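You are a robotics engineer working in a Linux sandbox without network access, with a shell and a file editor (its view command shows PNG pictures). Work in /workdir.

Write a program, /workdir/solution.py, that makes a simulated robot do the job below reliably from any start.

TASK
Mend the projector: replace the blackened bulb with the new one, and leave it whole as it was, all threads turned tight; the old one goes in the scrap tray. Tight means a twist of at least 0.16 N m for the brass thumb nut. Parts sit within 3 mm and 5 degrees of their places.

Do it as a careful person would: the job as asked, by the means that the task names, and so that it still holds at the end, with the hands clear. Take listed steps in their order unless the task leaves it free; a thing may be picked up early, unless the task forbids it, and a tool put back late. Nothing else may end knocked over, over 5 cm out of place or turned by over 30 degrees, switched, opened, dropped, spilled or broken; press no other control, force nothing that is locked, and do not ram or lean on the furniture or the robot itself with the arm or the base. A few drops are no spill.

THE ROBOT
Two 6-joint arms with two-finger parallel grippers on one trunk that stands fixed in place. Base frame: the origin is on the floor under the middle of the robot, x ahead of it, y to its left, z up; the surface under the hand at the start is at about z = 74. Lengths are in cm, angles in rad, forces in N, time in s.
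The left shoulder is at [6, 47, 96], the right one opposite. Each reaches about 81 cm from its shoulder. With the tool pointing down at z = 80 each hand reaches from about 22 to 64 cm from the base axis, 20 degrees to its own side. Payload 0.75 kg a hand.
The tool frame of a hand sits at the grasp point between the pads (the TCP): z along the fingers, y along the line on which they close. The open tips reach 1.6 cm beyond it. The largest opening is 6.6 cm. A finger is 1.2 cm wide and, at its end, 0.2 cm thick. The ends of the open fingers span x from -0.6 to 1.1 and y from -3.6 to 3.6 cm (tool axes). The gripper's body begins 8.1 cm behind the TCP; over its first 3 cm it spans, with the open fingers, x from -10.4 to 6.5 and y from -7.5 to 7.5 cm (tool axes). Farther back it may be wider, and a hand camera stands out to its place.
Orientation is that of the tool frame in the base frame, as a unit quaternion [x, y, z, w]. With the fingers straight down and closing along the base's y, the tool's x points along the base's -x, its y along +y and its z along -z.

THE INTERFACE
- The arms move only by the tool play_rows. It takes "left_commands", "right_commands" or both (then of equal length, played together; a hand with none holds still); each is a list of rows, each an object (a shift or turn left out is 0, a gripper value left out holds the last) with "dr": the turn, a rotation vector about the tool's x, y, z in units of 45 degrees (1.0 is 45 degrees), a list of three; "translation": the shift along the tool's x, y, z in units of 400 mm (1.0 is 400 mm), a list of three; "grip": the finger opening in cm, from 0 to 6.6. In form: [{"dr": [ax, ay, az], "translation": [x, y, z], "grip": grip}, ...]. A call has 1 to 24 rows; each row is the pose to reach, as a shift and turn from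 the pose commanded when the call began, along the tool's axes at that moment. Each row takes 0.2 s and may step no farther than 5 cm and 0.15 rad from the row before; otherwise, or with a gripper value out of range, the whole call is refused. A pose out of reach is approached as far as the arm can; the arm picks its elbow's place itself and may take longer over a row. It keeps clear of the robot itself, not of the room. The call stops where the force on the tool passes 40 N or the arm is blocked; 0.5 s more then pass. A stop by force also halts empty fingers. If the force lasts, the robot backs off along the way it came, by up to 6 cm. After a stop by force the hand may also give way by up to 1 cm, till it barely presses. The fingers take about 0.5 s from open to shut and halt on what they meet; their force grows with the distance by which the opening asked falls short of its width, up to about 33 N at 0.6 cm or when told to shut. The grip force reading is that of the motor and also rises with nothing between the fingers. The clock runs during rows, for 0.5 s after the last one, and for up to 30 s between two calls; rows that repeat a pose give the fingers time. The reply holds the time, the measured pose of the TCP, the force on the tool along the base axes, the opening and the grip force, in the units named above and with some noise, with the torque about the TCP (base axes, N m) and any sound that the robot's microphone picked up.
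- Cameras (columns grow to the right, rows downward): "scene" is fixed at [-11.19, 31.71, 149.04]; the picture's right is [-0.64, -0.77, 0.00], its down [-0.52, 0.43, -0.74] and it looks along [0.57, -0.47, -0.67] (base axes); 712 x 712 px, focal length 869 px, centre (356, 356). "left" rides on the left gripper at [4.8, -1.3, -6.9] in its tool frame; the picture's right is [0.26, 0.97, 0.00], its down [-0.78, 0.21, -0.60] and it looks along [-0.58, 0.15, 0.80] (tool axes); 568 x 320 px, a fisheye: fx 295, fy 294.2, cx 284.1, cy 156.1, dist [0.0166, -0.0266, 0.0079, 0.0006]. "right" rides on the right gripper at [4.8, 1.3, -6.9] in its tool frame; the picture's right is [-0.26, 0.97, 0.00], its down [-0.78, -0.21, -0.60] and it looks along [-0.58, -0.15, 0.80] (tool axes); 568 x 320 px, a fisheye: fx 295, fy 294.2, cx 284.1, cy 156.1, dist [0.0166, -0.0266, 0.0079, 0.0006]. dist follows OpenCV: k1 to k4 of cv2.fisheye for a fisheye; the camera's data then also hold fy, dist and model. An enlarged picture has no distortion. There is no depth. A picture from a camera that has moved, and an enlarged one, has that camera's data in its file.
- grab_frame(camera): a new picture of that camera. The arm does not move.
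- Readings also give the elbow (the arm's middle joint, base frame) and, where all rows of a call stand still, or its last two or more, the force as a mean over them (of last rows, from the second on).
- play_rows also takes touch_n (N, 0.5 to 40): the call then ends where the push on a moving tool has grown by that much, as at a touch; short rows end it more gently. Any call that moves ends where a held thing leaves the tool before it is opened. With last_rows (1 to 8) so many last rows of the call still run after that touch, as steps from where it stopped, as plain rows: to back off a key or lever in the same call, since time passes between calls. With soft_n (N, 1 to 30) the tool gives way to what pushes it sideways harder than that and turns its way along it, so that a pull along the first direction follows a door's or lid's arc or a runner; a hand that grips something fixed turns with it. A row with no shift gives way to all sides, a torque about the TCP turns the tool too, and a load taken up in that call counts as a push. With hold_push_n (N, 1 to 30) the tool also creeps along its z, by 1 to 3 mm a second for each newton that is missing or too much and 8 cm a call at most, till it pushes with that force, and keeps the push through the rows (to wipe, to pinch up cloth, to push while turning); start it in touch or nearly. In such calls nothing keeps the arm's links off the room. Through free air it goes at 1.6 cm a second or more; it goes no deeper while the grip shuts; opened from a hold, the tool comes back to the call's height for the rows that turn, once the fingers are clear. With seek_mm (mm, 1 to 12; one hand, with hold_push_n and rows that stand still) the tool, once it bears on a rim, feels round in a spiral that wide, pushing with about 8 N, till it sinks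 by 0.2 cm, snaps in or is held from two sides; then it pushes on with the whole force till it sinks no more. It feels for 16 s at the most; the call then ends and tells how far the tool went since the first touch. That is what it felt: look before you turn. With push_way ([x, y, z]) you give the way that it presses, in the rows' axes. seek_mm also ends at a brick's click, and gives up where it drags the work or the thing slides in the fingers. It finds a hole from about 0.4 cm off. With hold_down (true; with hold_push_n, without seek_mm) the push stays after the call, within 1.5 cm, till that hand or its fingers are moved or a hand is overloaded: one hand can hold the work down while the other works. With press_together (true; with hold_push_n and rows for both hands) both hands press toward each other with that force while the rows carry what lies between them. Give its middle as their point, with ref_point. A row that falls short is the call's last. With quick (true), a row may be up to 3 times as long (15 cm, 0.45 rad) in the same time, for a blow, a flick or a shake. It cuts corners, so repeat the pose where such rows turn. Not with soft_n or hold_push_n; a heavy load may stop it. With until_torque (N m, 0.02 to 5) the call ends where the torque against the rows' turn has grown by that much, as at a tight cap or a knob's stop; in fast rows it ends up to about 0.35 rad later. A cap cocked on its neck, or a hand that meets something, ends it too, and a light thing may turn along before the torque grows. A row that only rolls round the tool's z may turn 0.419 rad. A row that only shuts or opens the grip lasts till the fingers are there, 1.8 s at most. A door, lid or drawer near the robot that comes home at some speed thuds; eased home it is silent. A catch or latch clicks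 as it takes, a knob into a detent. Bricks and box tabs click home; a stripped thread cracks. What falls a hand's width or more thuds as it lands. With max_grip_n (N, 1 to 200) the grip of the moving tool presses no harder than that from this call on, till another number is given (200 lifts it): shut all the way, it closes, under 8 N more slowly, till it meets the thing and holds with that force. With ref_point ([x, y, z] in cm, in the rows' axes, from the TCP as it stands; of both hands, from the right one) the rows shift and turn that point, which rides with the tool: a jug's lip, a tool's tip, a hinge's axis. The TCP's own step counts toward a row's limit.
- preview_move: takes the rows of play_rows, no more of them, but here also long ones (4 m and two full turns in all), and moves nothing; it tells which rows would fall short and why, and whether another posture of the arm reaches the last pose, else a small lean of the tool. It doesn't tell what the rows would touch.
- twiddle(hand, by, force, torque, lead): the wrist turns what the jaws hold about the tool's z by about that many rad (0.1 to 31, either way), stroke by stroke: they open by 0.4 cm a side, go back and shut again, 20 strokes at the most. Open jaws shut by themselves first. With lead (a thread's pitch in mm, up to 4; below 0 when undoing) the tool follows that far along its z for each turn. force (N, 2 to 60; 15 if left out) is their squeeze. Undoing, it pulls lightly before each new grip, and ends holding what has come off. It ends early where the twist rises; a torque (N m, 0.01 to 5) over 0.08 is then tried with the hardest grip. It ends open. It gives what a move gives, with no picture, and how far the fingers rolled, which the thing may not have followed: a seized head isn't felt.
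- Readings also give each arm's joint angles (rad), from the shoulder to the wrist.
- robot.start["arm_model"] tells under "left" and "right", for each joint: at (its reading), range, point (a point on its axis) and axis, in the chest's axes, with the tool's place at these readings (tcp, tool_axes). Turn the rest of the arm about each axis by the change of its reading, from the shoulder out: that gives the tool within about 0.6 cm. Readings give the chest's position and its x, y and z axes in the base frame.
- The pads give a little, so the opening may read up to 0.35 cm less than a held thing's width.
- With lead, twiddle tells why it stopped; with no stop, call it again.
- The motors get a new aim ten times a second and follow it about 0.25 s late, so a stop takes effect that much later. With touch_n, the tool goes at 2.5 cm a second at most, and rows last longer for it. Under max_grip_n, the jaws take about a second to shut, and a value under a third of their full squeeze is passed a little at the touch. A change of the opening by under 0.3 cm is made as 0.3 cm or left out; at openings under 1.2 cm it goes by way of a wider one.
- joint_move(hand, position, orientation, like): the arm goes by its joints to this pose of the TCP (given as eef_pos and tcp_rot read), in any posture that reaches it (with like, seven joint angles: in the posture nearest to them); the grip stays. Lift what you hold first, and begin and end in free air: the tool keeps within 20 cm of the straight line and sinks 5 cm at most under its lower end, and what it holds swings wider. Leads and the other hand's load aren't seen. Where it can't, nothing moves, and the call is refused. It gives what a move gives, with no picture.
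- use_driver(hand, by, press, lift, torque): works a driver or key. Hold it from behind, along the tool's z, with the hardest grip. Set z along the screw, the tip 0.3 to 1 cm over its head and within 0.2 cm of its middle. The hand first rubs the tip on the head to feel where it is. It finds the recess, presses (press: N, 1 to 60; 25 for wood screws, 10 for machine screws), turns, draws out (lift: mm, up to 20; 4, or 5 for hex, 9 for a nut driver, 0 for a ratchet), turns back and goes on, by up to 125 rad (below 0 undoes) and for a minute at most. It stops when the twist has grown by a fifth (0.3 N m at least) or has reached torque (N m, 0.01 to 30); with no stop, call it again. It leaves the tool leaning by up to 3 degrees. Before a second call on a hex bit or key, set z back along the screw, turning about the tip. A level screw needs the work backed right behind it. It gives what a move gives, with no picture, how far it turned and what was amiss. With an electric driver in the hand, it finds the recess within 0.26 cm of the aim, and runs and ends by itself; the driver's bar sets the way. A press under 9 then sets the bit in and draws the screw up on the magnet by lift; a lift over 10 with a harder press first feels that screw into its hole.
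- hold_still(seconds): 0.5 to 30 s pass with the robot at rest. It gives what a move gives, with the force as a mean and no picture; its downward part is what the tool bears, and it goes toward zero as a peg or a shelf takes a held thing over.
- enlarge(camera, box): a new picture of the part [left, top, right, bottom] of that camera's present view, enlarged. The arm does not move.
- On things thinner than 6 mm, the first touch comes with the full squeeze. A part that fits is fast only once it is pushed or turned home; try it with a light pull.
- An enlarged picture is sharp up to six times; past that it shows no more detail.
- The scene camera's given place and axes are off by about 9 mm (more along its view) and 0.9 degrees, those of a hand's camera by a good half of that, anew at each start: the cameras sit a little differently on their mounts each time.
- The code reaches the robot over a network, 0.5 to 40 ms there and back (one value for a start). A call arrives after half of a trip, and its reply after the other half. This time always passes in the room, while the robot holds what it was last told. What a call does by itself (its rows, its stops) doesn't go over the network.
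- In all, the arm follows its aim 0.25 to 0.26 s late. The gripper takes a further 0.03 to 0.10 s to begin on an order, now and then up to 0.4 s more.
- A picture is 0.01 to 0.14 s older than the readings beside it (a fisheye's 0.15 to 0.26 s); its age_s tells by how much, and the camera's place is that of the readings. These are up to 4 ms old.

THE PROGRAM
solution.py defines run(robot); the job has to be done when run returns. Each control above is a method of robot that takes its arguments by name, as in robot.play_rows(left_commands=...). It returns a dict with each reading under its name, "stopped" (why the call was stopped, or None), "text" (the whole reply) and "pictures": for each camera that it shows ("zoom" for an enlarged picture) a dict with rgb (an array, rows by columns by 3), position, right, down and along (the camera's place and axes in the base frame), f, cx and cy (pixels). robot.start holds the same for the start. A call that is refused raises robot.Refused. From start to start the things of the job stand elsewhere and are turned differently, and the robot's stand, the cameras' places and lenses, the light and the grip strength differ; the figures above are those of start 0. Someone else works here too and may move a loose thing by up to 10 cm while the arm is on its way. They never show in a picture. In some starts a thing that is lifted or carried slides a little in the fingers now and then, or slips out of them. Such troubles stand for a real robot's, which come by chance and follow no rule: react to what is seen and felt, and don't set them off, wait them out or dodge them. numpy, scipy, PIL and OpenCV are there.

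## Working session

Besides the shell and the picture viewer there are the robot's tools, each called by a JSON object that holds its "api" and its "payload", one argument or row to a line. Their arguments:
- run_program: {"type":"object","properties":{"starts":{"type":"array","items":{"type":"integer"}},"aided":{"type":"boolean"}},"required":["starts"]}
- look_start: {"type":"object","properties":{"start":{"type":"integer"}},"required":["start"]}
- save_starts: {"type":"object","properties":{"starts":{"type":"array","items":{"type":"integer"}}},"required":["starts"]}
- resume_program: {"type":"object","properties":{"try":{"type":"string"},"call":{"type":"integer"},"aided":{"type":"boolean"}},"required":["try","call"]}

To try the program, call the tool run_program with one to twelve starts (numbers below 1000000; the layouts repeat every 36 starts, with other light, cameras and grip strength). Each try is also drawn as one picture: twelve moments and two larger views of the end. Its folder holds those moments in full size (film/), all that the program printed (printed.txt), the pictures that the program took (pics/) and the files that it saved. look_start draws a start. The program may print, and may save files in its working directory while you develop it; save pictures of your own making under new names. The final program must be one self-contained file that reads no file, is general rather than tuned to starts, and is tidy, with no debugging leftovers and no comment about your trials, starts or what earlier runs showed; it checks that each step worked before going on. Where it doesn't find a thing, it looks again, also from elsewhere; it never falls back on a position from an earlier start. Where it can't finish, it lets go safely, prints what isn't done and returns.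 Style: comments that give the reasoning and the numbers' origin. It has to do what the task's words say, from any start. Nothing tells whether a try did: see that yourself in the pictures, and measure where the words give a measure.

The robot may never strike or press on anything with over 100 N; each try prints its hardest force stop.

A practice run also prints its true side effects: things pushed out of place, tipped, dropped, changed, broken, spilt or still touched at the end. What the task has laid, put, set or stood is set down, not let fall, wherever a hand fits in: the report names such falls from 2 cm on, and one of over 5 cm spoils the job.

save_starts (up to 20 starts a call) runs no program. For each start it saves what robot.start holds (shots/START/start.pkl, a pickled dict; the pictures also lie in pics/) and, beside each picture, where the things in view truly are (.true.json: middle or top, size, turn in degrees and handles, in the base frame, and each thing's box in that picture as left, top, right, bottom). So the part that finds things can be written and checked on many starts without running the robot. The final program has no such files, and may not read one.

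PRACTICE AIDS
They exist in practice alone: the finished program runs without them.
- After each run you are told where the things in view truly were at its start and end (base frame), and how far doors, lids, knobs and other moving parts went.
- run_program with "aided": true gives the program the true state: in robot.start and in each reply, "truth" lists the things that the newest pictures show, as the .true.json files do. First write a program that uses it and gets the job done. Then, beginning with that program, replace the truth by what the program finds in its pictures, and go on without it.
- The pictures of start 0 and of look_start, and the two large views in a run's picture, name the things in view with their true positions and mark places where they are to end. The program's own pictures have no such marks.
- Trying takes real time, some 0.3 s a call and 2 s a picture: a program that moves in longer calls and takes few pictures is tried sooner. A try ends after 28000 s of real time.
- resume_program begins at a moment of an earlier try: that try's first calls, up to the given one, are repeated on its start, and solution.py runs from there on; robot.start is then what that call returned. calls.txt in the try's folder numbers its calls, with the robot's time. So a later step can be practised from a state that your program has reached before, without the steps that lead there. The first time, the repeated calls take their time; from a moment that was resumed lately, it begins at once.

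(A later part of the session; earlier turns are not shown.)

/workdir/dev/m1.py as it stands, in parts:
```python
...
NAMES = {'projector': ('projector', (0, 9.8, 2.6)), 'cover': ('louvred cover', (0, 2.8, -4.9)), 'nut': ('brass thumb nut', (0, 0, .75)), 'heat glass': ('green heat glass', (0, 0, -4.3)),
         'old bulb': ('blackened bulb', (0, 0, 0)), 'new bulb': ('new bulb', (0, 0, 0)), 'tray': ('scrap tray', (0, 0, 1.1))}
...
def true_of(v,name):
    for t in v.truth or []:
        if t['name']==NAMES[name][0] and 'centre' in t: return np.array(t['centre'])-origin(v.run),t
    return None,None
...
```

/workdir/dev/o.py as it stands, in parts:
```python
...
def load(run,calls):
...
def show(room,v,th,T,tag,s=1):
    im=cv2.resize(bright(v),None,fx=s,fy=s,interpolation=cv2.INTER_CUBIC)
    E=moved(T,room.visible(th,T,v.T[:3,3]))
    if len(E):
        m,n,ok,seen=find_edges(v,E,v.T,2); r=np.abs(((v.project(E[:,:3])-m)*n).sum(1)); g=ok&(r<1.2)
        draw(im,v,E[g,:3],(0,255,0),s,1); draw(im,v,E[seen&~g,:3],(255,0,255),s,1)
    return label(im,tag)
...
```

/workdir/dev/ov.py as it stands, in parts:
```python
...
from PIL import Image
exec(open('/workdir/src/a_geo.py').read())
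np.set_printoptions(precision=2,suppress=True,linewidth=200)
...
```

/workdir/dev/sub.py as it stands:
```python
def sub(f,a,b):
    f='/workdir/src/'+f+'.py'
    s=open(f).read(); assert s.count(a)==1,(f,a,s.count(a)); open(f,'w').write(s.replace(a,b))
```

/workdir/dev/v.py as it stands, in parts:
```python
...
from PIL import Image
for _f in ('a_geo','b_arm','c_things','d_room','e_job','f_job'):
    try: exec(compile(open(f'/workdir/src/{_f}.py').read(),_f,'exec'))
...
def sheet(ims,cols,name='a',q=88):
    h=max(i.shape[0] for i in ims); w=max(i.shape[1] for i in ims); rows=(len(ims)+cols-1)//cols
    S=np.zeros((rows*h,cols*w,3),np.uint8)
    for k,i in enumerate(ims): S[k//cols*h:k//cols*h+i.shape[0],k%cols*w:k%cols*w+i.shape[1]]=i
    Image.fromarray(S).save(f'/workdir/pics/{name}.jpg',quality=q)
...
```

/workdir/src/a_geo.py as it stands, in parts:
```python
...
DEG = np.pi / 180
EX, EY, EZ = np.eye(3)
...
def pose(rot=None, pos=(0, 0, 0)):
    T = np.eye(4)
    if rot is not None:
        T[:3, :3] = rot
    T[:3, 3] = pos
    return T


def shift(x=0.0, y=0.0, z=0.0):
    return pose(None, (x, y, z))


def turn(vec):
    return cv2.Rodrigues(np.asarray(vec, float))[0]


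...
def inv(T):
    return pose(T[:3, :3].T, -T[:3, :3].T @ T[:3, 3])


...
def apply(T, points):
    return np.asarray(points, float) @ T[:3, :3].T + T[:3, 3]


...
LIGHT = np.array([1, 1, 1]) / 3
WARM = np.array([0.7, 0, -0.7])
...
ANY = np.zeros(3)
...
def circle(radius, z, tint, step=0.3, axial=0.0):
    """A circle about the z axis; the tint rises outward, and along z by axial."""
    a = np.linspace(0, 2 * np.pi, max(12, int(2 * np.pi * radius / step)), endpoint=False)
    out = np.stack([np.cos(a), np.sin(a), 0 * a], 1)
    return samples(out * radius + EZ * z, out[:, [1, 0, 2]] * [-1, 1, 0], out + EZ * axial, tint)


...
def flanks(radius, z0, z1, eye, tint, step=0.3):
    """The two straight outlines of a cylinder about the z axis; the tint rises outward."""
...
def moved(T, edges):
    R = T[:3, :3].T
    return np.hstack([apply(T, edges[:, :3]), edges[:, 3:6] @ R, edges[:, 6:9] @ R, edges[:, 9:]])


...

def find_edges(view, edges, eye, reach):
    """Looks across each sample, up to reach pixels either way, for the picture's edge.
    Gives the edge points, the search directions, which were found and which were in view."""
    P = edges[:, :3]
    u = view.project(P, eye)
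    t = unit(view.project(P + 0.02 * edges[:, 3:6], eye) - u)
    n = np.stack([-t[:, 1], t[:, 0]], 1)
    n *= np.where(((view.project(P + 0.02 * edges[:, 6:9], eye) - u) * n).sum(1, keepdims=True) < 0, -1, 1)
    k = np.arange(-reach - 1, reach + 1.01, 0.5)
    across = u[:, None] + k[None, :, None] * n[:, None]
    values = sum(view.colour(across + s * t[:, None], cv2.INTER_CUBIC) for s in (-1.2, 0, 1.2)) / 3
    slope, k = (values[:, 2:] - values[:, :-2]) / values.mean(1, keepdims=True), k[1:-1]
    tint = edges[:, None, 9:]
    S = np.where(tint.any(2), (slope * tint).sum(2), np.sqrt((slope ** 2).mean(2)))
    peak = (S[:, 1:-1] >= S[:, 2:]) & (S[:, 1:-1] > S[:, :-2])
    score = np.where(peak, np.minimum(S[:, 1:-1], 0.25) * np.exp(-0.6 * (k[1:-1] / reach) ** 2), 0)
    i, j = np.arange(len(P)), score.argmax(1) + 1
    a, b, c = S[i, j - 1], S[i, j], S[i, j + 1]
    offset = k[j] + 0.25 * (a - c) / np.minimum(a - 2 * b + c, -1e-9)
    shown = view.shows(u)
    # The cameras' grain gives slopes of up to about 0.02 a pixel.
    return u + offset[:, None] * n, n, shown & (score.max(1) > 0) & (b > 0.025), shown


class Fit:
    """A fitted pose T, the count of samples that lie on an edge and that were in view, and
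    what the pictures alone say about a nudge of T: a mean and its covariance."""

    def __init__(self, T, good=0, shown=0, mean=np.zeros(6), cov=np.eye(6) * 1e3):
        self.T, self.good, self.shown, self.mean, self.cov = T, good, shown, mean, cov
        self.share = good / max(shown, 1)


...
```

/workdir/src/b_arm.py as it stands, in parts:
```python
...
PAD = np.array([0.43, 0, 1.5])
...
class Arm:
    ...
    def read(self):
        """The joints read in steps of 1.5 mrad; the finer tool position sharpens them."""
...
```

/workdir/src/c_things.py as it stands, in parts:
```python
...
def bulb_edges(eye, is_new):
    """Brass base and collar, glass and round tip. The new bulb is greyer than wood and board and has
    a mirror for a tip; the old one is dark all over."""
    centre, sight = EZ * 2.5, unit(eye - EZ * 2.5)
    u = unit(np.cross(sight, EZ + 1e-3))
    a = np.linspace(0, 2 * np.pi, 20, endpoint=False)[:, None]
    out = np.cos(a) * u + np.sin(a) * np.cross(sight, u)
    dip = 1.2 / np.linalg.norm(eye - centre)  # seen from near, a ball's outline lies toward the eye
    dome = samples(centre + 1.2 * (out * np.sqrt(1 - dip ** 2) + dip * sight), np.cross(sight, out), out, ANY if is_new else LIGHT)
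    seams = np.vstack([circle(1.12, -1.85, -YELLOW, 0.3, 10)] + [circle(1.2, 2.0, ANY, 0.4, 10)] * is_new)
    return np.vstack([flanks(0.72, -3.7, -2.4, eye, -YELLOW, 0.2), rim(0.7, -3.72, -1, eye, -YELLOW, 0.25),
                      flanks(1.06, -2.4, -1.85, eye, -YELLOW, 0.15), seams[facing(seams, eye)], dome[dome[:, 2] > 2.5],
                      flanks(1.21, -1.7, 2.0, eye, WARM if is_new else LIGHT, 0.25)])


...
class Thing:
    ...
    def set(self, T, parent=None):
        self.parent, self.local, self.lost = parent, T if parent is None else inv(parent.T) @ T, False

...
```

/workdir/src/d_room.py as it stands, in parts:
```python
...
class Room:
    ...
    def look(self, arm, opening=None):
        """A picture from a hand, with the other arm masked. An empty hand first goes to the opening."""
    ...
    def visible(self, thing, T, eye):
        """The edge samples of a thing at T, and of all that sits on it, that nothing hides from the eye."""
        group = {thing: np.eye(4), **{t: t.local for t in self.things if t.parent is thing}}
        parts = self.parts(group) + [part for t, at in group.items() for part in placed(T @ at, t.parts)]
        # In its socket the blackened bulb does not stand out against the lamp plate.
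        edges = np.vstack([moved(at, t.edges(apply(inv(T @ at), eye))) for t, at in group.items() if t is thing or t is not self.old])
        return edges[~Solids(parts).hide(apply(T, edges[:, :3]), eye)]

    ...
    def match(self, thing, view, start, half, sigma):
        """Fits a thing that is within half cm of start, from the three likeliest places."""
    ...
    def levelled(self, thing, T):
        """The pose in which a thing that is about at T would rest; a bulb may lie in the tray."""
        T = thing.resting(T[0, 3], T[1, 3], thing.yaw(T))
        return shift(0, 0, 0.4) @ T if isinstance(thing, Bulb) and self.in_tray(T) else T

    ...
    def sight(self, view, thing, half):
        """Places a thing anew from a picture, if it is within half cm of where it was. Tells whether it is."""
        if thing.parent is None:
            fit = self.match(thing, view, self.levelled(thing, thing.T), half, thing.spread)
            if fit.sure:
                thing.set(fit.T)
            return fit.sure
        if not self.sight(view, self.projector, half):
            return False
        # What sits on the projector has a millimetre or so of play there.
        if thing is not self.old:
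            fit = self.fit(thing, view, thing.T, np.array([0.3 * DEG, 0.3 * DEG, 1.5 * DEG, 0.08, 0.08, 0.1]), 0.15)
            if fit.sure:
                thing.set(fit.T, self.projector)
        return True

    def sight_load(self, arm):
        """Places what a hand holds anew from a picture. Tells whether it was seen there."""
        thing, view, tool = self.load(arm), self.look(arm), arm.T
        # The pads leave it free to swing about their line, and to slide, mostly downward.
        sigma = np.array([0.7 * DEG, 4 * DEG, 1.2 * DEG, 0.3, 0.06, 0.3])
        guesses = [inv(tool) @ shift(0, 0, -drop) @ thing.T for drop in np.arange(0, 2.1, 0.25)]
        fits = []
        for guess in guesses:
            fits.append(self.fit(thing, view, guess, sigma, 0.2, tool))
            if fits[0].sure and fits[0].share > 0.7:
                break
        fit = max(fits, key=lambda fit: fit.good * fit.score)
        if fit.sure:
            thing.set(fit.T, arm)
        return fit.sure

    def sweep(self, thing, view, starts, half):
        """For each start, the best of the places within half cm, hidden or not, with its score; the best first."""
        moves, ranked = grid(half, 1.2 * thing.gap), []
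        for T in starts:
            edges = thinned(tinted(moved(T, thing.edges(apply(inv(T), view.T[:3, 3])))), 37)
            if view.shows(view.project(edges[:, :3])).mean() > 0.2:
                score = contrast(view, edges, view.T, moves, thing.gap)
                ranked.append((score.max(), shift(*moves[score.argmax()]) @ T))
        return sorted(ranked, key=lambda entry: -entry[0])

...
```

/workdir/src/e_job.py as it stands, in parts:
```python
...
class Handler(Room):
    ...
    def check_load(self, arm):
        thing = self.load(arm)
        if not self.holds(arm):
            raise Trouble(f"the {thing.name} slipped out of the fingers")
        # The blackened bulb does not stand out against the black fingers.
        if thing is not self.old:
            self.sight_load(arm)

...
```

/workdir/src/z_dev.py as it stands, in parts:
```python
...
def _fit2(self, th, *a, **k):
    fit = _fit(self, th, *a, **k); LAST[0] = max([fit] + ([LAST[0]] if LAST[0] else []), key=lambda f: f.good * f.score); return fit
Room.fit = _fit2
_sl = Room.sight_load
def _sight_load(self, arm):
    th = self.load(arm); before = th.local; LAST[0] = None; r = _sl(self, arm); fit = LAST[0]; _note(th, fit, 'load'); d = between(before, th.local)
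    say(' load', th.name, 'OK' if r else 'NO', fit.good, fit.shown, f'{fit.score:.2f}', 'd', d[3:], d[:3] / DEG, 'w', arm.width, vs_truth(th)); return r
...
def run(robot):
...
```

```bash
cd /workdir && python3 dev/o.py 3 1 017_start1:291,302,308,311,323,342; python3 - <<'E'
import pickle,numpy as np
L=pickle.load(open('/workdir/runs/017_start1/log.pkl','rb'))
last=None
for i,(n,kw,d) in enumerate(L[280:360]):
    t=[(t['name'][:5],t['centre'],t['yaw']) for t in d.get('truth') or [] if 'centre' in t and t['name'] in('scrap tray','blackened bulb')]
    if t: print(i+281,t)
E
```

```text
281 [('black', [36.9, 9.3, 84.5], -90.0), ('scrap', [36.8, -12.9, 76.1], -90.0)]
282 [('black', [36.7, 9.6, 86.0], -89.0), ('scrap', [36.8, -12.9, 76.1], -90.0)]
283 [('black', [36.7, 9.6, 85.9], -89.0), ('scrap', [36.8, -12.9, 76.1], -90.0)]
284 [('black', [36.7, 9.6, 85.9], -89.0), ('scrap', [36.8, -12.9, 76.1], -90.0)]
285 [('black', [36.7, 9.6, 85.9], -89.0), ('scrap', [36.8, -12.9, 76.1], -90.0)]
286 [('black', [36.7, 9.6, 85.9], -89.0), ('scrap', [36.8, -12.9, 76.1], -90.0)]
287 [('black', [36.7, 9.6, 85.9], -89.0), ('scrap', [36.8, -12.9, 76.1], -90.0)]
288 [('black', [40.2, 4.3, 92.4], -51.0), ('scrap', [36.8, -12.9, 76.1], -90.0)]
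289 [('black', [40.2, -6.1, 89.1], 5.0), ('scrap', [36.8, -12.9, 76.1], -90.0)]
290 [('black', [36.6, -12.6, 81.3], 37.0), ('scrap', [36.8, -12.9, 76.1], -90.0)]
291 [('black', [36.6, -12.6, 81.3], 37.0), ('scrap', [36.8, -12.9, 76.1], -90.0)]
292 [('black', [36.5, -12.7, 79.1], 37.0), ('scrap', [36.8, -12.9, 76.1], -90.0)]
293 [('black', [36.6, -12.7, 78.8], 37.0), ('scrap', [36.8, -12.9, 76.1], -90.0)]
294 [('black', [36.6, -12.6, 78.2], 37.0), ('scrap', [36.8, -12.9, 76.1], -90.0)]
295 [('black', [36.6, -13.0, 78.7], 38.0), ('scrap', [36.8, -12.9, 76.1], -90.0)]
296 [('black', [36.6, -12.8, 78.0], 38.0), ('scrap', [36.8, -12.9, 76.1], -90.0)]
297 [('black', [36.6, -12.8, 78.0], 38.0), ('scrap', [36.8, -12.9, 76.1], -90.0)]
298 [('black', [36.6, -13.0, 77.8], 40.0), ('scrap', [36.8, -12.9, 76.1], -90.0)]
299 [('black', [36.8, -13.2, 76.7], 74.0), ('scrap', [36.8, -12.9, 76.1], -90.0)]
300 [('black', [35.6, -12.2, 76.7], 75.0), ('scrap', [35.6, -11.9, 76.1], -89.0)]
301 [('black', [35.6, -12.2, 76.7], 75.0), ('scrap', [35.6, -11.9, 76.1], -89.0)]
302 [('black', [35.6, -12.2, 76.7], 75.0), ('scrap', [35.6, -11.9, 76.1], -89.0)]
303 [('black', [35.6, -12.2, 76.7], 75.0), ('scrap', [35.6, -11.9, 76.1], -89.0)]
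304 [('black', [35.6, -12.2, 76.7], 75.0)]
305 [('black', [35.6, -12.2, 76.7], 75.0), ('scrap', [35.6, -11.9, 76.1], -89.0)]
306 [('black', [35.6, -12.2, 76.7], 75.0), ('scrap', [35.6, -11.9, 76.1], -89.0)]
307 [('black', [35.6, -12.2, 76.7], 75.0), ('scrap', [35.6, -11.9, 76.1], -89.0)]
308 [('black', [35.6, -12.2, 76.7], 75.0), ('scrap', [35.6, -11.9, 76.1], -89.0)]
309 [('black', [35.6, -12.2, 76.7], 75.0), ('scrap', [35.6, -11.9, 76.1], -89.0)]
310 [('black', [35.6, -12.2, 76.7], 75.0), ('scrap', [35.6, -11.9, 76.1], -89.0)]
311 [('black', [35.6, -12.2, 76.7], 75.0), ('scrap', [35.6, -11.9, 76.1], -89.0)]
312 [('black', [35.6, -12.2, 76.7], 75.0), ('scrap', [35.6, -11.9, 76.1], -89.0)]
313 [('black', [35.6, -12.2, 76.7], 75.0), ('scrap', [35.6, -11.9, 76.1], -89.0)]
314 [('black', [35.6, -12.2, 76.7], 75.0), ('scrap', [35.6, -11.9, 76.1], -89.0)]
315 [('black', [35.7, -12.1, 76.7], 74.0), ('scrap', [35.6, -11.8, 76.1], -90.0)]
316 [('black', [35.8, -11.8, 76.7], 73.0), ('scrap', [35.7, -11.6, 76.1], -91.0)]
317 [('black', [35.8, -11.8, 76.7], 73.0), ('scrap', [35.8, -11.5, 76.1], -91.0)]
318 [('black', [35.8, -11.7, 76.7], 73.0), ('scrap', [35.8, -11.5, 76.1], -91.0)]
319 [('black', [35.8, -11.8, 76.7], 73.0), ('scrap', [35.9, -11.5, 76.1], -92.0)]
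320 [('black', [35.8, -11.8, 76.7], 73.0), ('scrap', [35.9, -11.5, 76.1], -92.0)]
321 [('black', [35.8, -11.8, 76.7], 73.0), ('scrap', [35.9, -11.5, 76.1], -92.0)]
322 [('black', [35.8, -11.8, 76.7], 73.0), ('scrap', [35.9, -11.5, 76.1], -92.0)]
323 [('black', [35.8, -11.8, 76.7], 73.0), ('scrap', [35.9, -11.5, 76.1], -92.0)]
324 [('black', [35.8, -11.8, 76.7], 73.0), ('scrap', [35.9, -11.5, 76.1], -92.0)]
325 [('black', [35.8, -11.8, 76.7], 73.0), ('scrap', [35.9, -11.5, 76.1], -92.0)]
326 [('black', [35.8, -11.8, 76.7], 73.0), ('scrap', [35.9, -11.5, 76.1], -92.0)]
327 [('black', [35.8, -11.8, 76.7], 73.0), ('scrap', [35.9, -11.5, 76.1], -92.0)]
328 [('black', [35.8, -11.8, 76.7], 73.0), ('scrap', [35.9, -11.5, 76.1], -92.0)]
329 [('black', [35.8, -11.8, 76.7], 73.0), ('scrap', [35.9, -11.5, 76.1], -92.0)]
330 [('black', [35.8, -11.8, 76.7], 73.0), ('scrap', [35.9, -11.5, 76.1], -92.0)]
331 [('black', [35.8, -11.6, 76.7], 72.0), ('scrap', [35.9, -11.4, 76.1], -93.0)]
332 [('black', [36.6, -9.5, 76.7], 75.0), ('scrap', [36.0, -11.1, 76.2], -94.0)]
333 [('black', [36.7, -9.4, 76.7], 76.0), ('scrap', [36.0, -11.1, 76.1], -94.0)]
334 [('black', [36.6, -9.9, 76.7], 76.0), ('scrap', [36.0, -11.1, 76.1], -94.0)]
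335 [('black', [36.7, -9.9, 76.7], 76.0), ('scrap', [36.5, -11.2, 76.1], -95.0)]
336 [('black', [36.7, -9.9, 76.7], 76.0), ('scrap', [36.5, -11.2, 76.1], -95.0)]
337 [('black', [36.7, -9.9, 76.7], 76.0), ('scrap', [36.5, -11.2, 76.1], -95.0)]
338 [('black', [36.7, -9.9, 76.7], 76.0), ('scrap', [36.5, -11.2, 76.1], -95.0)]
339 [('black', [36.7, -9.9, 76.7], 76.0), ('scrap', [36.5, -11.2, 76.1], -95.0)]
340 [('black', [36.7, -9.9, 76.7], 76.0), ('scrap', [36.5, -11.2, 76.1], -95.0)]
341 [('black', [36.7, -9.9, 76.7], 76.0), ('scrap', [36.5, -11.2, 76.1], -95.0)]
342 [('black', [36.7, -9.9, 76.7], 76.0), ('scrap', [36.5, -11.2, 76.1], -95.0)]
343 [('black', [36.7, -9.9, 76.7], 76.0), ('scrap', [36.5, -11.2, 76.1], -95.0)]
344 [('black', [36.7, -9.9, 76.7], 76.0), ('scrap', [36.5, -11.2, 76.1], -95.0)]
345 [('black', [36.7, -9.9, 76.7], 76.0), ('scrap', [36.5, -11.2, 76.1], -95.0)]
346 [('black', [36.7, -9.9, 76.7], 76.0), ('scrap', [36.5, -11.2, 76.1], -95.0)]
347 [('black', [36.7, -9.9, 76.7], 76.0), ('scrap', [36.5, -11.2, 76.1], -95.0)]
348 [('black', [36.7, -9.9, 76.7], 76.0), ('scrap', [36.5, -11.2, 76.1], -95.0)]
349 [('black', [36.7, -9.9, 76.7], 76.0), ('scrap', [36.5, -11.2, 76.1], -95.0)]
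350 [('black', [36.7, -9.9, 76.7], 76.0), ('scrap', [36.5, -11.2, 76.1], -95.0)]
351 [('black', [36.8, -9.9, 76.7], 76.0), ('scrap', [36.5, -11.2, 76.1], -95.0)]
352 [('black', [36.9, -9.9, 76.7], 75.0), ('scrap', [36.6, -11.2, 76.1], -96.0)]
353 [('black', [36.9, -9.9, 76.7], 75.0), ('scrap', [36.6, -11.2, 76.1], -96.0)]
354 [('black', [36.9, -9.9, 76.7], 75.0), ('scrap', [36.6, -11.2, 76.1], -96.0)]
355 [('black', [36.9, -9.9, 76.7], 75.0), ('scrap', [36.6, -11.2, 76.1], -96.0)]
356 [('black', [36.9, -9.9, 76.7], 75.0), ('scrap', [36.6, -11.2, 76.1], -96.0)]
357 [('black', [36.9, -9.9, 76.7], 75.0), ('scrap', [36.6, -11.2, 76.1], -96.0)]
358 [('black', [36.9, -9.9, 76.7], 75.0), ('scrap', [36.6, -11.2, 76.1], -96.0)]
359 [('black', [36.9, -9.9, 76.7], 75.0), ('scrap', [36.6, -11.2, 76.1], -96.0)]
360 [('black', [36.9, -9.9, 76.7], 75.0), ('scrap', [36.6, -11.2, 76.1], -96.0)]
```

View /workdir/pics/a.jpg

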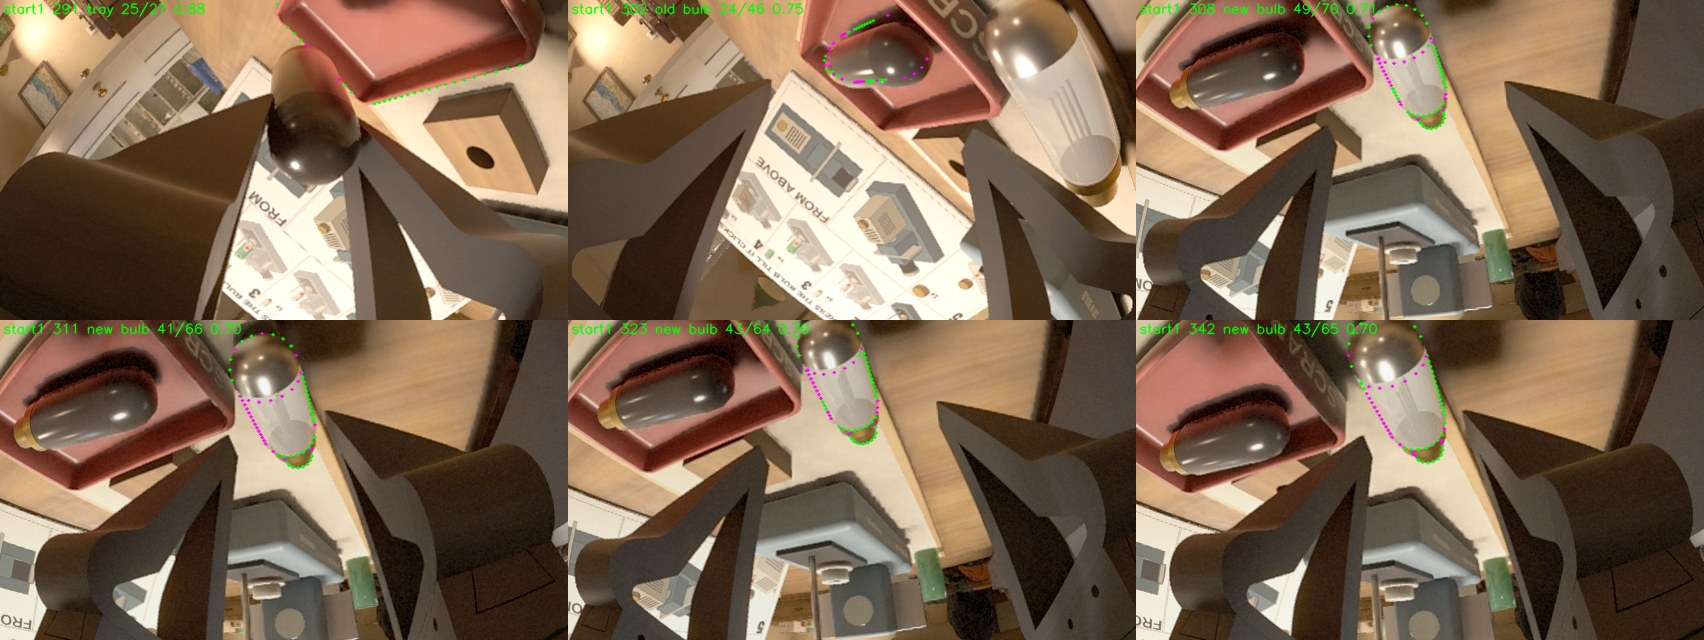

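```bash
cd /workdir && cat > /tmp/e3.py <<'E'
exec(open('dev/sub.py').read())
sub('c_things','[circle(1.2, 2.0, ANY, 0.4, 10)] * is_new','[circle(1.2, 2.48, ANY, 0.2, 10)] * is_new')
sub('c_things','flanks(1.21, -1.7, 2.0, eye, WARM if is_new else LIGHT, 0.25)','flanks(1.21, -1.7, 2.4, eye, WARM if is_new else LIGHT, 0.3)')
sub('d_room','''        # In its socket the blackened bulb does not stand out against the lamp plate.
        edges = np.vstack([moved(at, t.edges(apply(inv(T @ at), eye))) for t, at in group.items() if t is thing or t is not self.old])''',
'''        # In the socket, neither bulb stands out well against the lamp plate.
        edges = np.vstack([moved(at, t.edges(apply(inv(T @ at), eye))) for t, at in group.items()
                           if t is thing or not isinstance(t, Bulb)])''')
sub('d_room','''        if thing is not self.old:
            fit = self.fit(thing, view, thing.T''','''        if not isinstance(thing, Bulb):
            fit = self.fit(thing, view, thing.T''')
E
python3 /tmp/e3.py; python3 dev/m2.py 'new bulb' '017*' | cut -c1-100
```

```text
start1 430 load  18/42 -0.16 [ 0.08  0.02 -1.35]
start1 386 load  19/41 -0.05 [ 0.06  0.03 -1.95]
start1 399 load  33/57 -0.01 [ 0.09 -0.    0.02]
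start1 412 load  35/56 0.01 [-0.02 -0.03 -0.01]
start1 376 load  26/59 0.16 [ 0.02  0.31 -0.39]
start1 359 load  35/60 0.13 [ 0.09  0.2  -0.34]
start18 489 load  42/60 0.17 [0.12 0.08 0.15]
start18 507 load  37/51 0.16 [0.03 0.1  0.22]
start20 328 match  32/76 0.47 [-0.05 -0.03 -0.  ]
start20 317 match  30/76 0.53 [-0.13 -0.05  0.03]
start20 339 match  30/75 0.54 [-0.16 -0.08  0.03]
start6 343 load  33/60 0.41 [0.32 0.16 0.  ]
start3 400 load  41/58 0.36 [ 0.15 -0.03  0.18]
start6 414 load  37/48 0.34 [0.15 0.05 0.29]
start6 352 load  43/56 0.37 [0.16 0.08 0.23]
start3 374 load  46/59 0.37 [ 0.14 -0.01  0.15]
start3 391 load  43/59 0.40 [0.1  0.05 0.18]
start6 378 load  43/56 0.38 [0.16 0.03 0.25]
start6 387 load  42/56 0.40 [0.13 0.02 0.27]
start6 398 load  44/56 0.39 [0.14 0.02 0.33]
start6 361 load  43/57 0.42 [0.17 0.03 0.25]
start6 370 load  44/57 0.41 [0.15 0.01 0.28]
start3 414 load  38/48 0.42 [ 0.09 -0.04  0.22]
start3 361 match  60/79 0.54 [ 0.02 -0.17 -0.02]
start1 308 match  49/76 0.65 [-0.24 -0.18 -0.11]
62 median 0.47588135211655563 rms err [0.16 0.16 0.34]
```

View /workdir/pics/a.jpg

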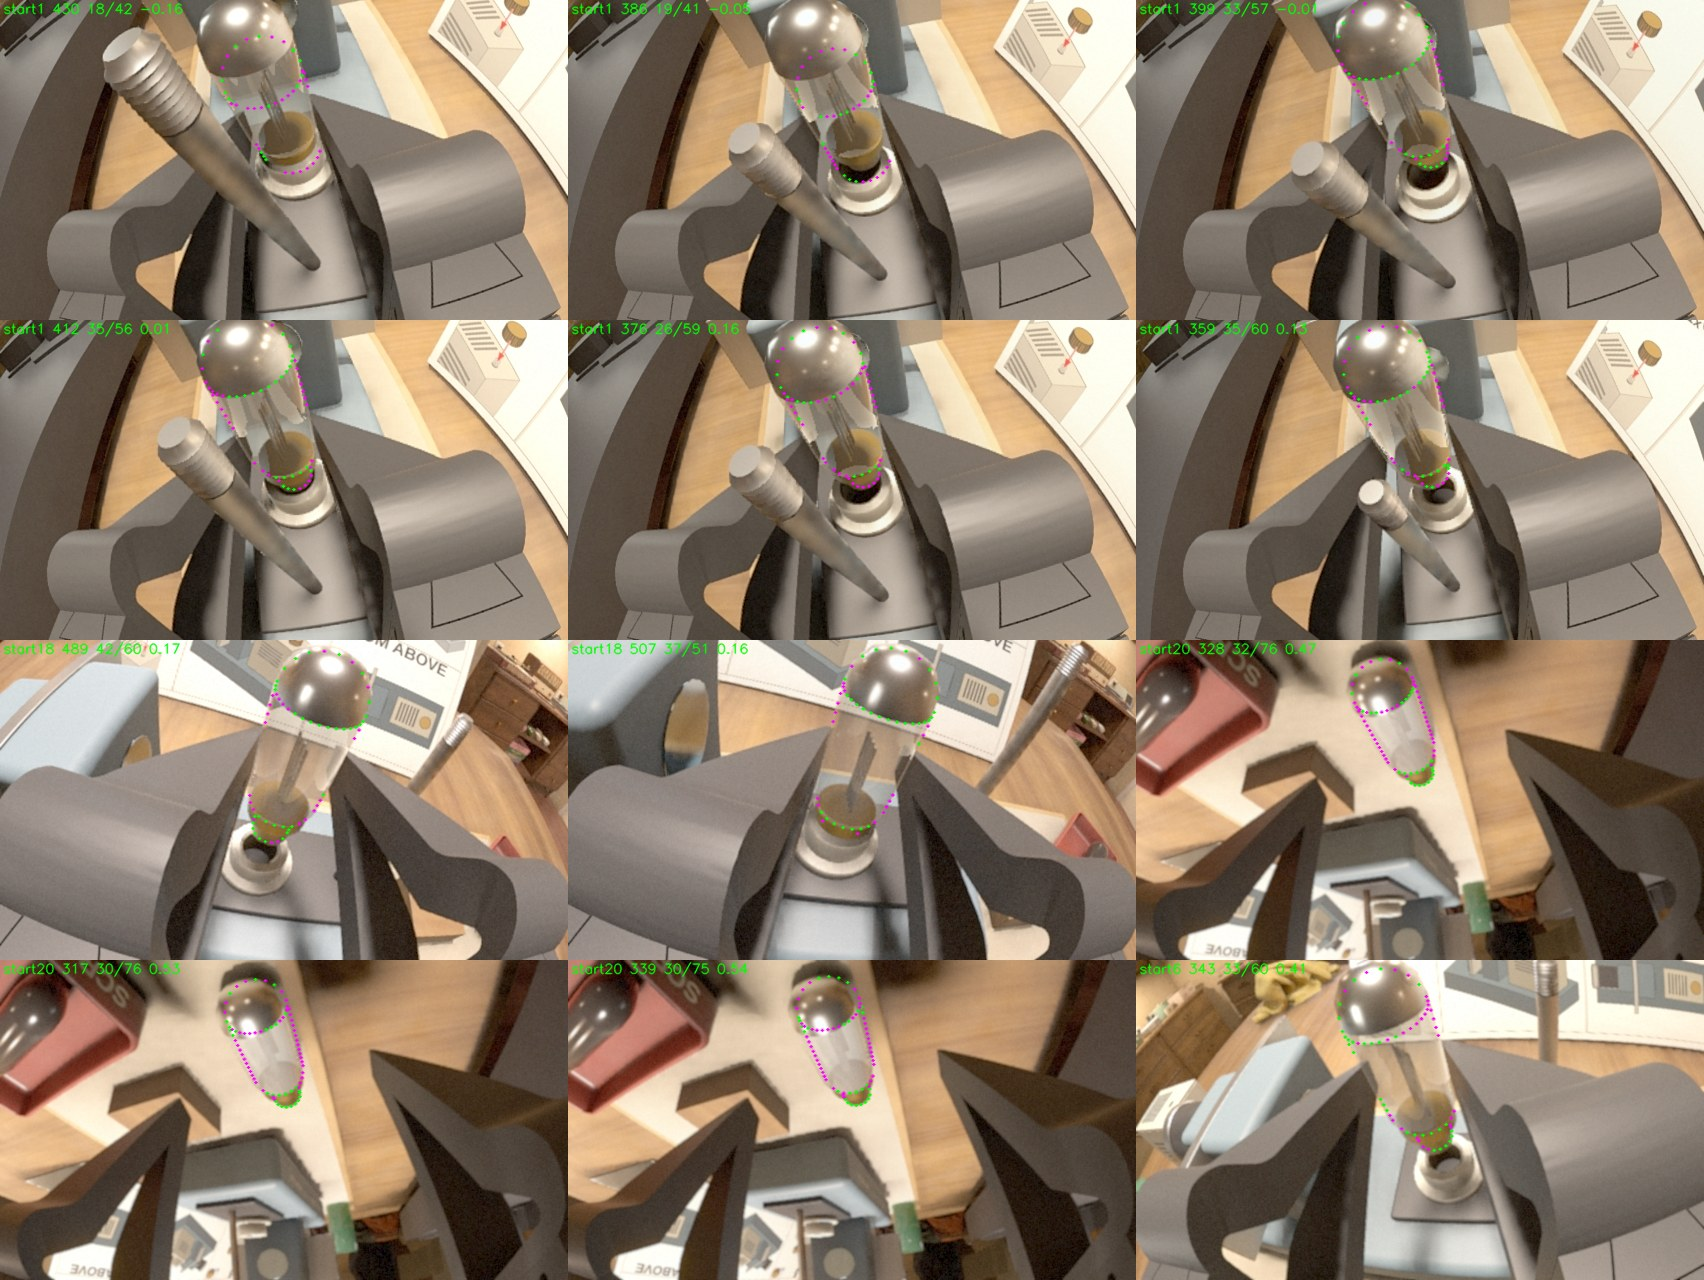

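```bash
cd /workdir && cat > /tmp/e4.py <<'E'
exec(open('dev/sub.py').read())
old=open('src/d_room.py').read(); a=old.index('    def sight_load(self'); b=old.index('    def sweep(')
new='''    def sight_load(self, view, arm):
        """Places what a hand holds anew from a picture. Tells whether it was seen there."""
        thing, tool = self.load(arm), arm.T
        # The pads leave it free to swing about their line, and to slide, mostly downward.
        sigma = np.array([0.7 * DEG, 4 * DEG, 1.2 * DEG, 0.3, 0.06, 0.3])
        fit = self.fit(thing, view, thing.local, sigma, 0.2, tool)
        if fit.share < 0.65:
            slips = [inv(tool) @ shift(0, 0, -drop) @ tool @ pose(turn(EY * swing * DEG), PAD) @ shift(*-PAD)
                     for drop in np.arange(-0.5, 2.1, 0.25) for swing in (0, -7, 7, -15, 15)]
            slipped = max((self.fit(thing, view, slip @ thing.local, sigma, 0.2, tool) for slip in slips), key=lambda fit: fit.good)
            if slipped.good > 1.2 * fit.good:
                fit = slipped
        # The fingers prove that it is there, so its tints need not.
        seen = fit.good >= 20 and fit.share > 0.55
        if seen:
            thing.set(fit.T, arm)
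        return seen

'''
open('src/d_room.py','w').write(old[:a]+new+old[b:])
sub('e_job','self.sight_load(arm)','self.sight_load(self.look(arm), arm)')
sub('z_dev','''def _sight_load(self, arm):
    th = self.load(arm); before = th.local; LAST[0] = None; r = _sl(self, arm); fit = LAST[0];''','''def _sight_load(self, view, arm):
    th = self.load(arm); before = th.local; LAST[0] = None; r = _sl(self, view, arm); fit = LAST[0];''')
sub('z_dev','key=lambda f: f.good * f.score); return fit','key=lambda f: f.good); return fit')
E
python3 /tmp/e4.py; cat > dev/m2.py <<'E'
exec(open('/workdir/dev/m1.py').read().rsplit("\nif __name__",1)[0])
# m2.py THING KIND RUNGLOB.. : re-match from the state before; list the weakest.  env PATCH = file to exec first
import os
if os.environ.get('PATCH'): exec(open(os.environ['PATCH']).read())
name,kind=sys.argv[1:3]; runs=[r.split('/')[-1] for a in sys.argv[3:] for r in sorted(glob.glob('/workdir/runs/'+a))]
def one(run):
    R=[]; cv2.setNumThreads(1)
    L=pickle.load(open(f'/workdir/runs/{run}/log.pkl','rb')); off=int(open(f'/workdir/runs/{run}/trace.txt').readline().split()[0][1:])
    calls=[i+1+off for i,e in enumerate(L) if len(e[2]['extra'])<=2 and any(x[0]==name and x[5]==kind for x in e[2]['extra'])]
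    for v,room,N in load(run,calls):
        th=N[name]
        if kind=='match': fit=room.match(th,v,room.levelled(th,th.T),1.5,th.spread); ok=fit.sure
        else:
            F=[]; f0=room.fit; room.fit=lambda *a: F.append(f0(*a)) or F[-1]
            ok=room.sight_load(v,v.arm); fit=min(F,key=lambda f:np.abs(f.T-th.T).max())
        c,t=true_of(v,name); err=np.zeros(3) if c is None else apply(fit.T,NAMES[name][1])-c
        kids=''.join(t.name[0] for t in room.things if t.parent is th)
        R.append((fit.share*(fit.score if kind=='match' else 1),f'{run[1:3]}:{run[9:]} {v.call} {kids} {ok} {fit.good}/{fit.shown} {fit.score:.2f}',err,show(room,v,th,fit.T,f'{run[4:]} {v.call} {fit.good}/{fit.shown} {fit.score:.2f}'),ok,fit.share))
    return R
from multiprocessing import Pool
with Pool(6) as p: R=sum(p.map(one,runs),[])
R.sort(key=lambda r:r[0])
for r in R[:int(os.environ.get('TOP',8))]: print(r[1],r[2])
E=np.array([r[2] for r in R]); print(len(R),'ok',sum(r[4] for r in R),'median share %.2f'%np.median([r[5] for r in R]),'mean',E.mean(0),'sd',E.std(0),'max',np.abs(E).max(0))
sheet([r[3] for r in R[:9]],3)
E
nproc; export OMP_NUM_THREADS=1 OPENBLAS_NUM_THREADS=1; python3 dev/m2.py 'new bulb' load '01[67]*';  python3 dev/m2.py 'new bulb' match '01[467]*'
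cat > /tmp/p1.py <<'E'
src=open('/workdir/src/a_geo.py').read(); a=src.index('def find_edges'); b=src.index('class Fit')
exec(src[a:b].replace("S = np.where(tint.any(2), (slope * tint).sum(2), np.sqrt((slope ** 2).mean(2)))","S = np.maximum((slope * tint).sum(2), np.where(tint.any(2), 0.5, 1) * np.sqrt((slope ** 2).mean(2)))"))
E
echo; PATCH=/tmp/p1.py python3 dev/m2.py 'new bulb' load '01[67]*';  PATCH=/tmp/p1.py python3 dev/m2.py 'new bulb' match '01[467]*'
```

```text
2
17:1 399  True 32/57 -0.00 [0.09 0.02 0.  ]
17:1 359  True 34/59 0.14 [ 0.09  0.04 -0.14]
17:1 430  True 27/46 -0.37 [ 0.07 -0.14  0.16]
17:1 412  True 34/57 0.08 [-0.02  0.03 -0.1 ]
17:1 386  True 33/55 -0.04 [ 0.04 -0.06  0.04]
17:1 376  True 34/54 -0.12 [ 0.03 -0.09  0.2 ]
16:3 343  True 45/66 0.63 [ 0.07  0.02 -0.27]
17:18 489  True 42/60 0.16 [0.1  0.08 0.17]
38 ok 38 median share 0.76 mean [0.06 0.03 0.09] sd [0.14 0.12 0.14] max [0.37 0.47 0.31]
17:20 328  False 32/76 0.47 [-0.05 -0.03 -0.  ]
17:20 317  False 30/76 0.53 [-0.13 -0.05  0.03]
17:20 339  False 30/75 0.54 [-0.16 -0.08  0.03]
16:3 372  True 39/59 0.58 [ 13.74 -15.32   1.4 ]
17:3 361  True 60/79 0.54 [ 0.02 -0.17 -0.02]
17:1 308  True 49/76 0.65 [-0.24 -0.18 -0.11]
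17:1 342  True 46/72 0.67 [-0.3  -0.08 -0.17]
17:1 339  True 48/71 0.65 [-0.3  -0.06 -0.18]
32 ok 29 median share 0.79 mean [ 0.33 -0.45  0.02] sd [2.41 2.68 0.27] max [13.74 15.32  1.4 ]

16:3 340  True 44/63 0.83 [0.31 0.1  0.08]
17:1 376  True 41/56 0.02 [0.   0.07 0.1 ]
17:1 386  True 41/56 -0.04 [ 0.04 -0.01  0.09]
16:3 338  True 47/63 0.79 [0.31 0.08 0.11]
16:3 343  True 47/62 0.65 [-0.04 -0.09 -0.13]
17:1 355  True 43/56 0.58 [-0.27 -0.23 -0.07]
17:1 359  True 43/56 0.04 [ 0.08 -0.15  0.19]
17:1 399  True 44/56 -0.12 [ 0.07 -0.12  0.17]
38 ok 38 median share 0.87 mean [0.04 0.02 0.11] sd [0.12 0.13 0.11] max [0.35 0.5  0.28]
16:3 372  False 43/60 0.30 [ 13.43 -15.39   1.49]
17:20 339  False 48/77 0.45 [-0.02 -0.    0.  ]
17:20 328  False 47/76 0.46 [-0.03 -0.06  0.01]
17:20 317  False 50/76 0.44 [-0.01 -0.    0.01]
17:3 361  True 68/79 0.55 [ 0.02 -0.16 -0.02]
17:1 308  True 55/76 0.65 [-0.24 -0.17 -0.12]
17:1 323  True 54/73 0.67 [-0.23 -0.17 -0.08]
17:1 339  True 54/71 0.66 [-0.3  -0.12 -0.14]
32 ok 28 median share 0.84 mean [ 0.34 -0.46  0.04] sd [2.36 2.69 0.27] max [13.43 15.39  1.49]
```

```bash
cd /workdir && export OMP_NUM_THREADS=1 OPENBLAS_NUM_THREADS=1 TOP=2; sed -i 's/Pool(6)/Pool(2)/' dev/m2.py; for t in "projector match" "nut match" "nut load" "cover match" "cover load" "heat_glass match" "heat_glass load" "old_bulb match" "tray match"; do set -- $t; n=${1/_/ }; echo "== $t"; python3 dev/m2.py "$n" $2 '017*' 2>&1 | tail -3 | cut -c1-130;  PATCH=/tmp/p1.py python3 dev/m2.py "$n" $2 '017*' 2>&1 | tail -3 | cut -c1-130; done
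```

```text
== projector match
17:1 360  True 52/87 0.62 [ 0.12  0.19 -0.06]
17:4 233 cnho True 108/161 0.58 [-0.12  0.07 -0.05]
131 ok 131 median share 0.79 mean [0.1  0.01 0.01] sd [0.12 0.09 0.07] max [0.65 0.54 0.25]
17:4 233 cnho True 108/161 0.57 [-0.12  0.06 -0.05]
17:1 360  True 55/87 0.63 [ 0.13  0.16 -0.04]
131 ok 130 median share 0.81 mean [0.1  0.01 0.01] sd [0.12 0.09 0.06] max [0.62 0.48 0.2 ]
== nut match
17:1 179  True 38/52 0.81 [-0.04 -0.23 -0.07]
17:6 149  True 40/52 0.92 [ 0.19  0.44 -0.07]
5 ok 5 median share 0.79 mean [0.02 0.   0.01] sd [0.11 0.23 0.07] max [0.19 0.44 0.08]
17:1 179  True 38/52 0.82 [-0.05 -0.22 -0.08]
17:6 149  True 47/52 0.92 [ 0.21  0.44 -0.1 ]
5 ok 5 median share 0.92 mean [ 0.03  0.01 -0.03] sd [0.12 0.23 0.05] max [0.21 0.44 0.1 ]
== nut load
17:1 164  True 25/34 0.75 [-0.   -0.04 -0.06]
17:1 167  True 26/34 0.51 [-0.12 -0.13 -0.39]
12 ok 12 median share 0.88 mean [-0.11  0.02 -0.28] sd [0.1  0.18 0.16] max [0.27 0.55 0.54]
17:18 238  True 24/30 0.93 [-0.23 -0.08 -0.11]
17:1 164  True 29/32 0.80 [-0.03 -0.01 -0.09]
12 ok 12 median share 0.94 mean [-0.08  0.04 -0.22] sd [0.08 0.15 0.11] max [0.23 0.51 0.38]
== cover match
17:1 212  True 165/166 0.96 [-0.06 -0.02 -0.17]
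17:6 187  True 188/194 1.00 [-0.1   0.   -0.23]
5 ok 5 median share 0.99 mean [-0.08 -0.02 -0.05] sd [0.06 0.04 0.13] max [0.16 0.1  0.23]
17:1 212  True 165/166 0.96 [-0.06 -0.02 -0.17]
17:6 187  True 188/194 1.00 [-0.1   0.   -0.23]
5 ok 5 median share 0.99 mean [-0.08 -0.02 -0.05] sd [0.06 0.04 0.13] max [0.16 0.1  0.23]
== cover load
17:6 174  True 147/158 0.95 [-0.17 -0.01 -0.22]
17:6 172  True 150/159 0.91 [ 0.03  0.06 -0.05]
11 ok 11 median share 0.96 mean [-0.02  0.05  0.02] sd [0.11 0.08 0.11] max [0.29 0.16 0.22]
17:6 174  True 147/158 0.95 [-0.17 -0.01 -0.22]
17:6 172  True 149/159 0.91 [ 0.03  0.06 -0.05]
11 ok 11 median share 0.96 mean [-0.02  0.05  0.01] sd [0.11 0.08 0.11] max [0.29 0.16 0.22]
== heat_glass match
17:1 250  True 64/123 0.57 [-0.03 -0.07 -0.23]
17:3 265  True 93/134 0.61 [ 0.02 -0.02 -0.18]
5 ok 5 median share 0.77 mean [-0.07 -0.03 -0.19] sd [0.07 0.02 0.06] max [0.17 0.07 0.27]
17:3 265  True 127/135 0.61 [ 0.03 -0.03 -0.13]
17:20 215  True 119/126 0.64 [-0.09 -0.02 -0.03]
5 ok 5 median share 0.95 mean [-0.1  -0.02 -0.16] sd [0.08 0.01 0.09] max [0.22 0.03 0.29]
== heat_glass load
17:20 204  True 78/101 0.55 [-0.03 -0.09  0.08]
17:1 234  True 83/105 0.63 [-0.02 -0.01 -0.09]
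11 ok 11 median share 0.85 mean [-0.03 -0.01 -0.08] sd [0.07 0.05 0.11] max [0.21 0.09 0.34]
17:1 234  True 95/106 0.58 [-0.04 -0.04 -0.1 ]
17:3 253  True 94/100 0.62 [ 0.01  0.   -0.06]
11 ok 11 median share 0.98 mean [-0.04 -0.01 -0.07] sd [0.08 0.05 0.11] max [0.23 0.09 0.31]
== old_bulb match
17:20 272  False 17/41 0.37 [ 1.34  0.51 -0.03]
17:18 382  False 30/60 0.67 [-0.52  0.32 -0.07]
8 ok 4 median share 0.56 mean [-0.37  0.07 -0.05] sd [0.94 0.24 0.07] max [2.03 0.51 0.2 ]
17:20 272  False 24/41 0.37 [ 1.32  0.52 -0.04]
17:18 382  True 41/60 0.62 [-0.27  0.31 -0.09]
8 ok 6 median share 0.69 mean [-0.35  0.07 -0.04] sd [0.94 0.24 0.07] max [2.04 0.52 0.18]
== tray match
17:6 270  False 19/27 0.69 [ 1.6  -0.01  0.02]
17:18 397  False 14/21 0.97 [ 0.   -0.02 -0.13]
5 ok 3 median share 0.92 mean [ 0.18 -0.07 -0.04] sd [0.72 0.04 0.05] max [1.6  0.12 0.13]
17:18 397  False 14/21 0.97 [ 0.   -0.02 -0.14]
17:6 270  True 24/27 0.74 [ 1.32 -0.01 -0.  ]
5 ok 4 median share 0.96 mean [ 0.15 -0.05 -0.06] sd [0.6  0.04 0.06] max [1.32 0.1  0.14]
```

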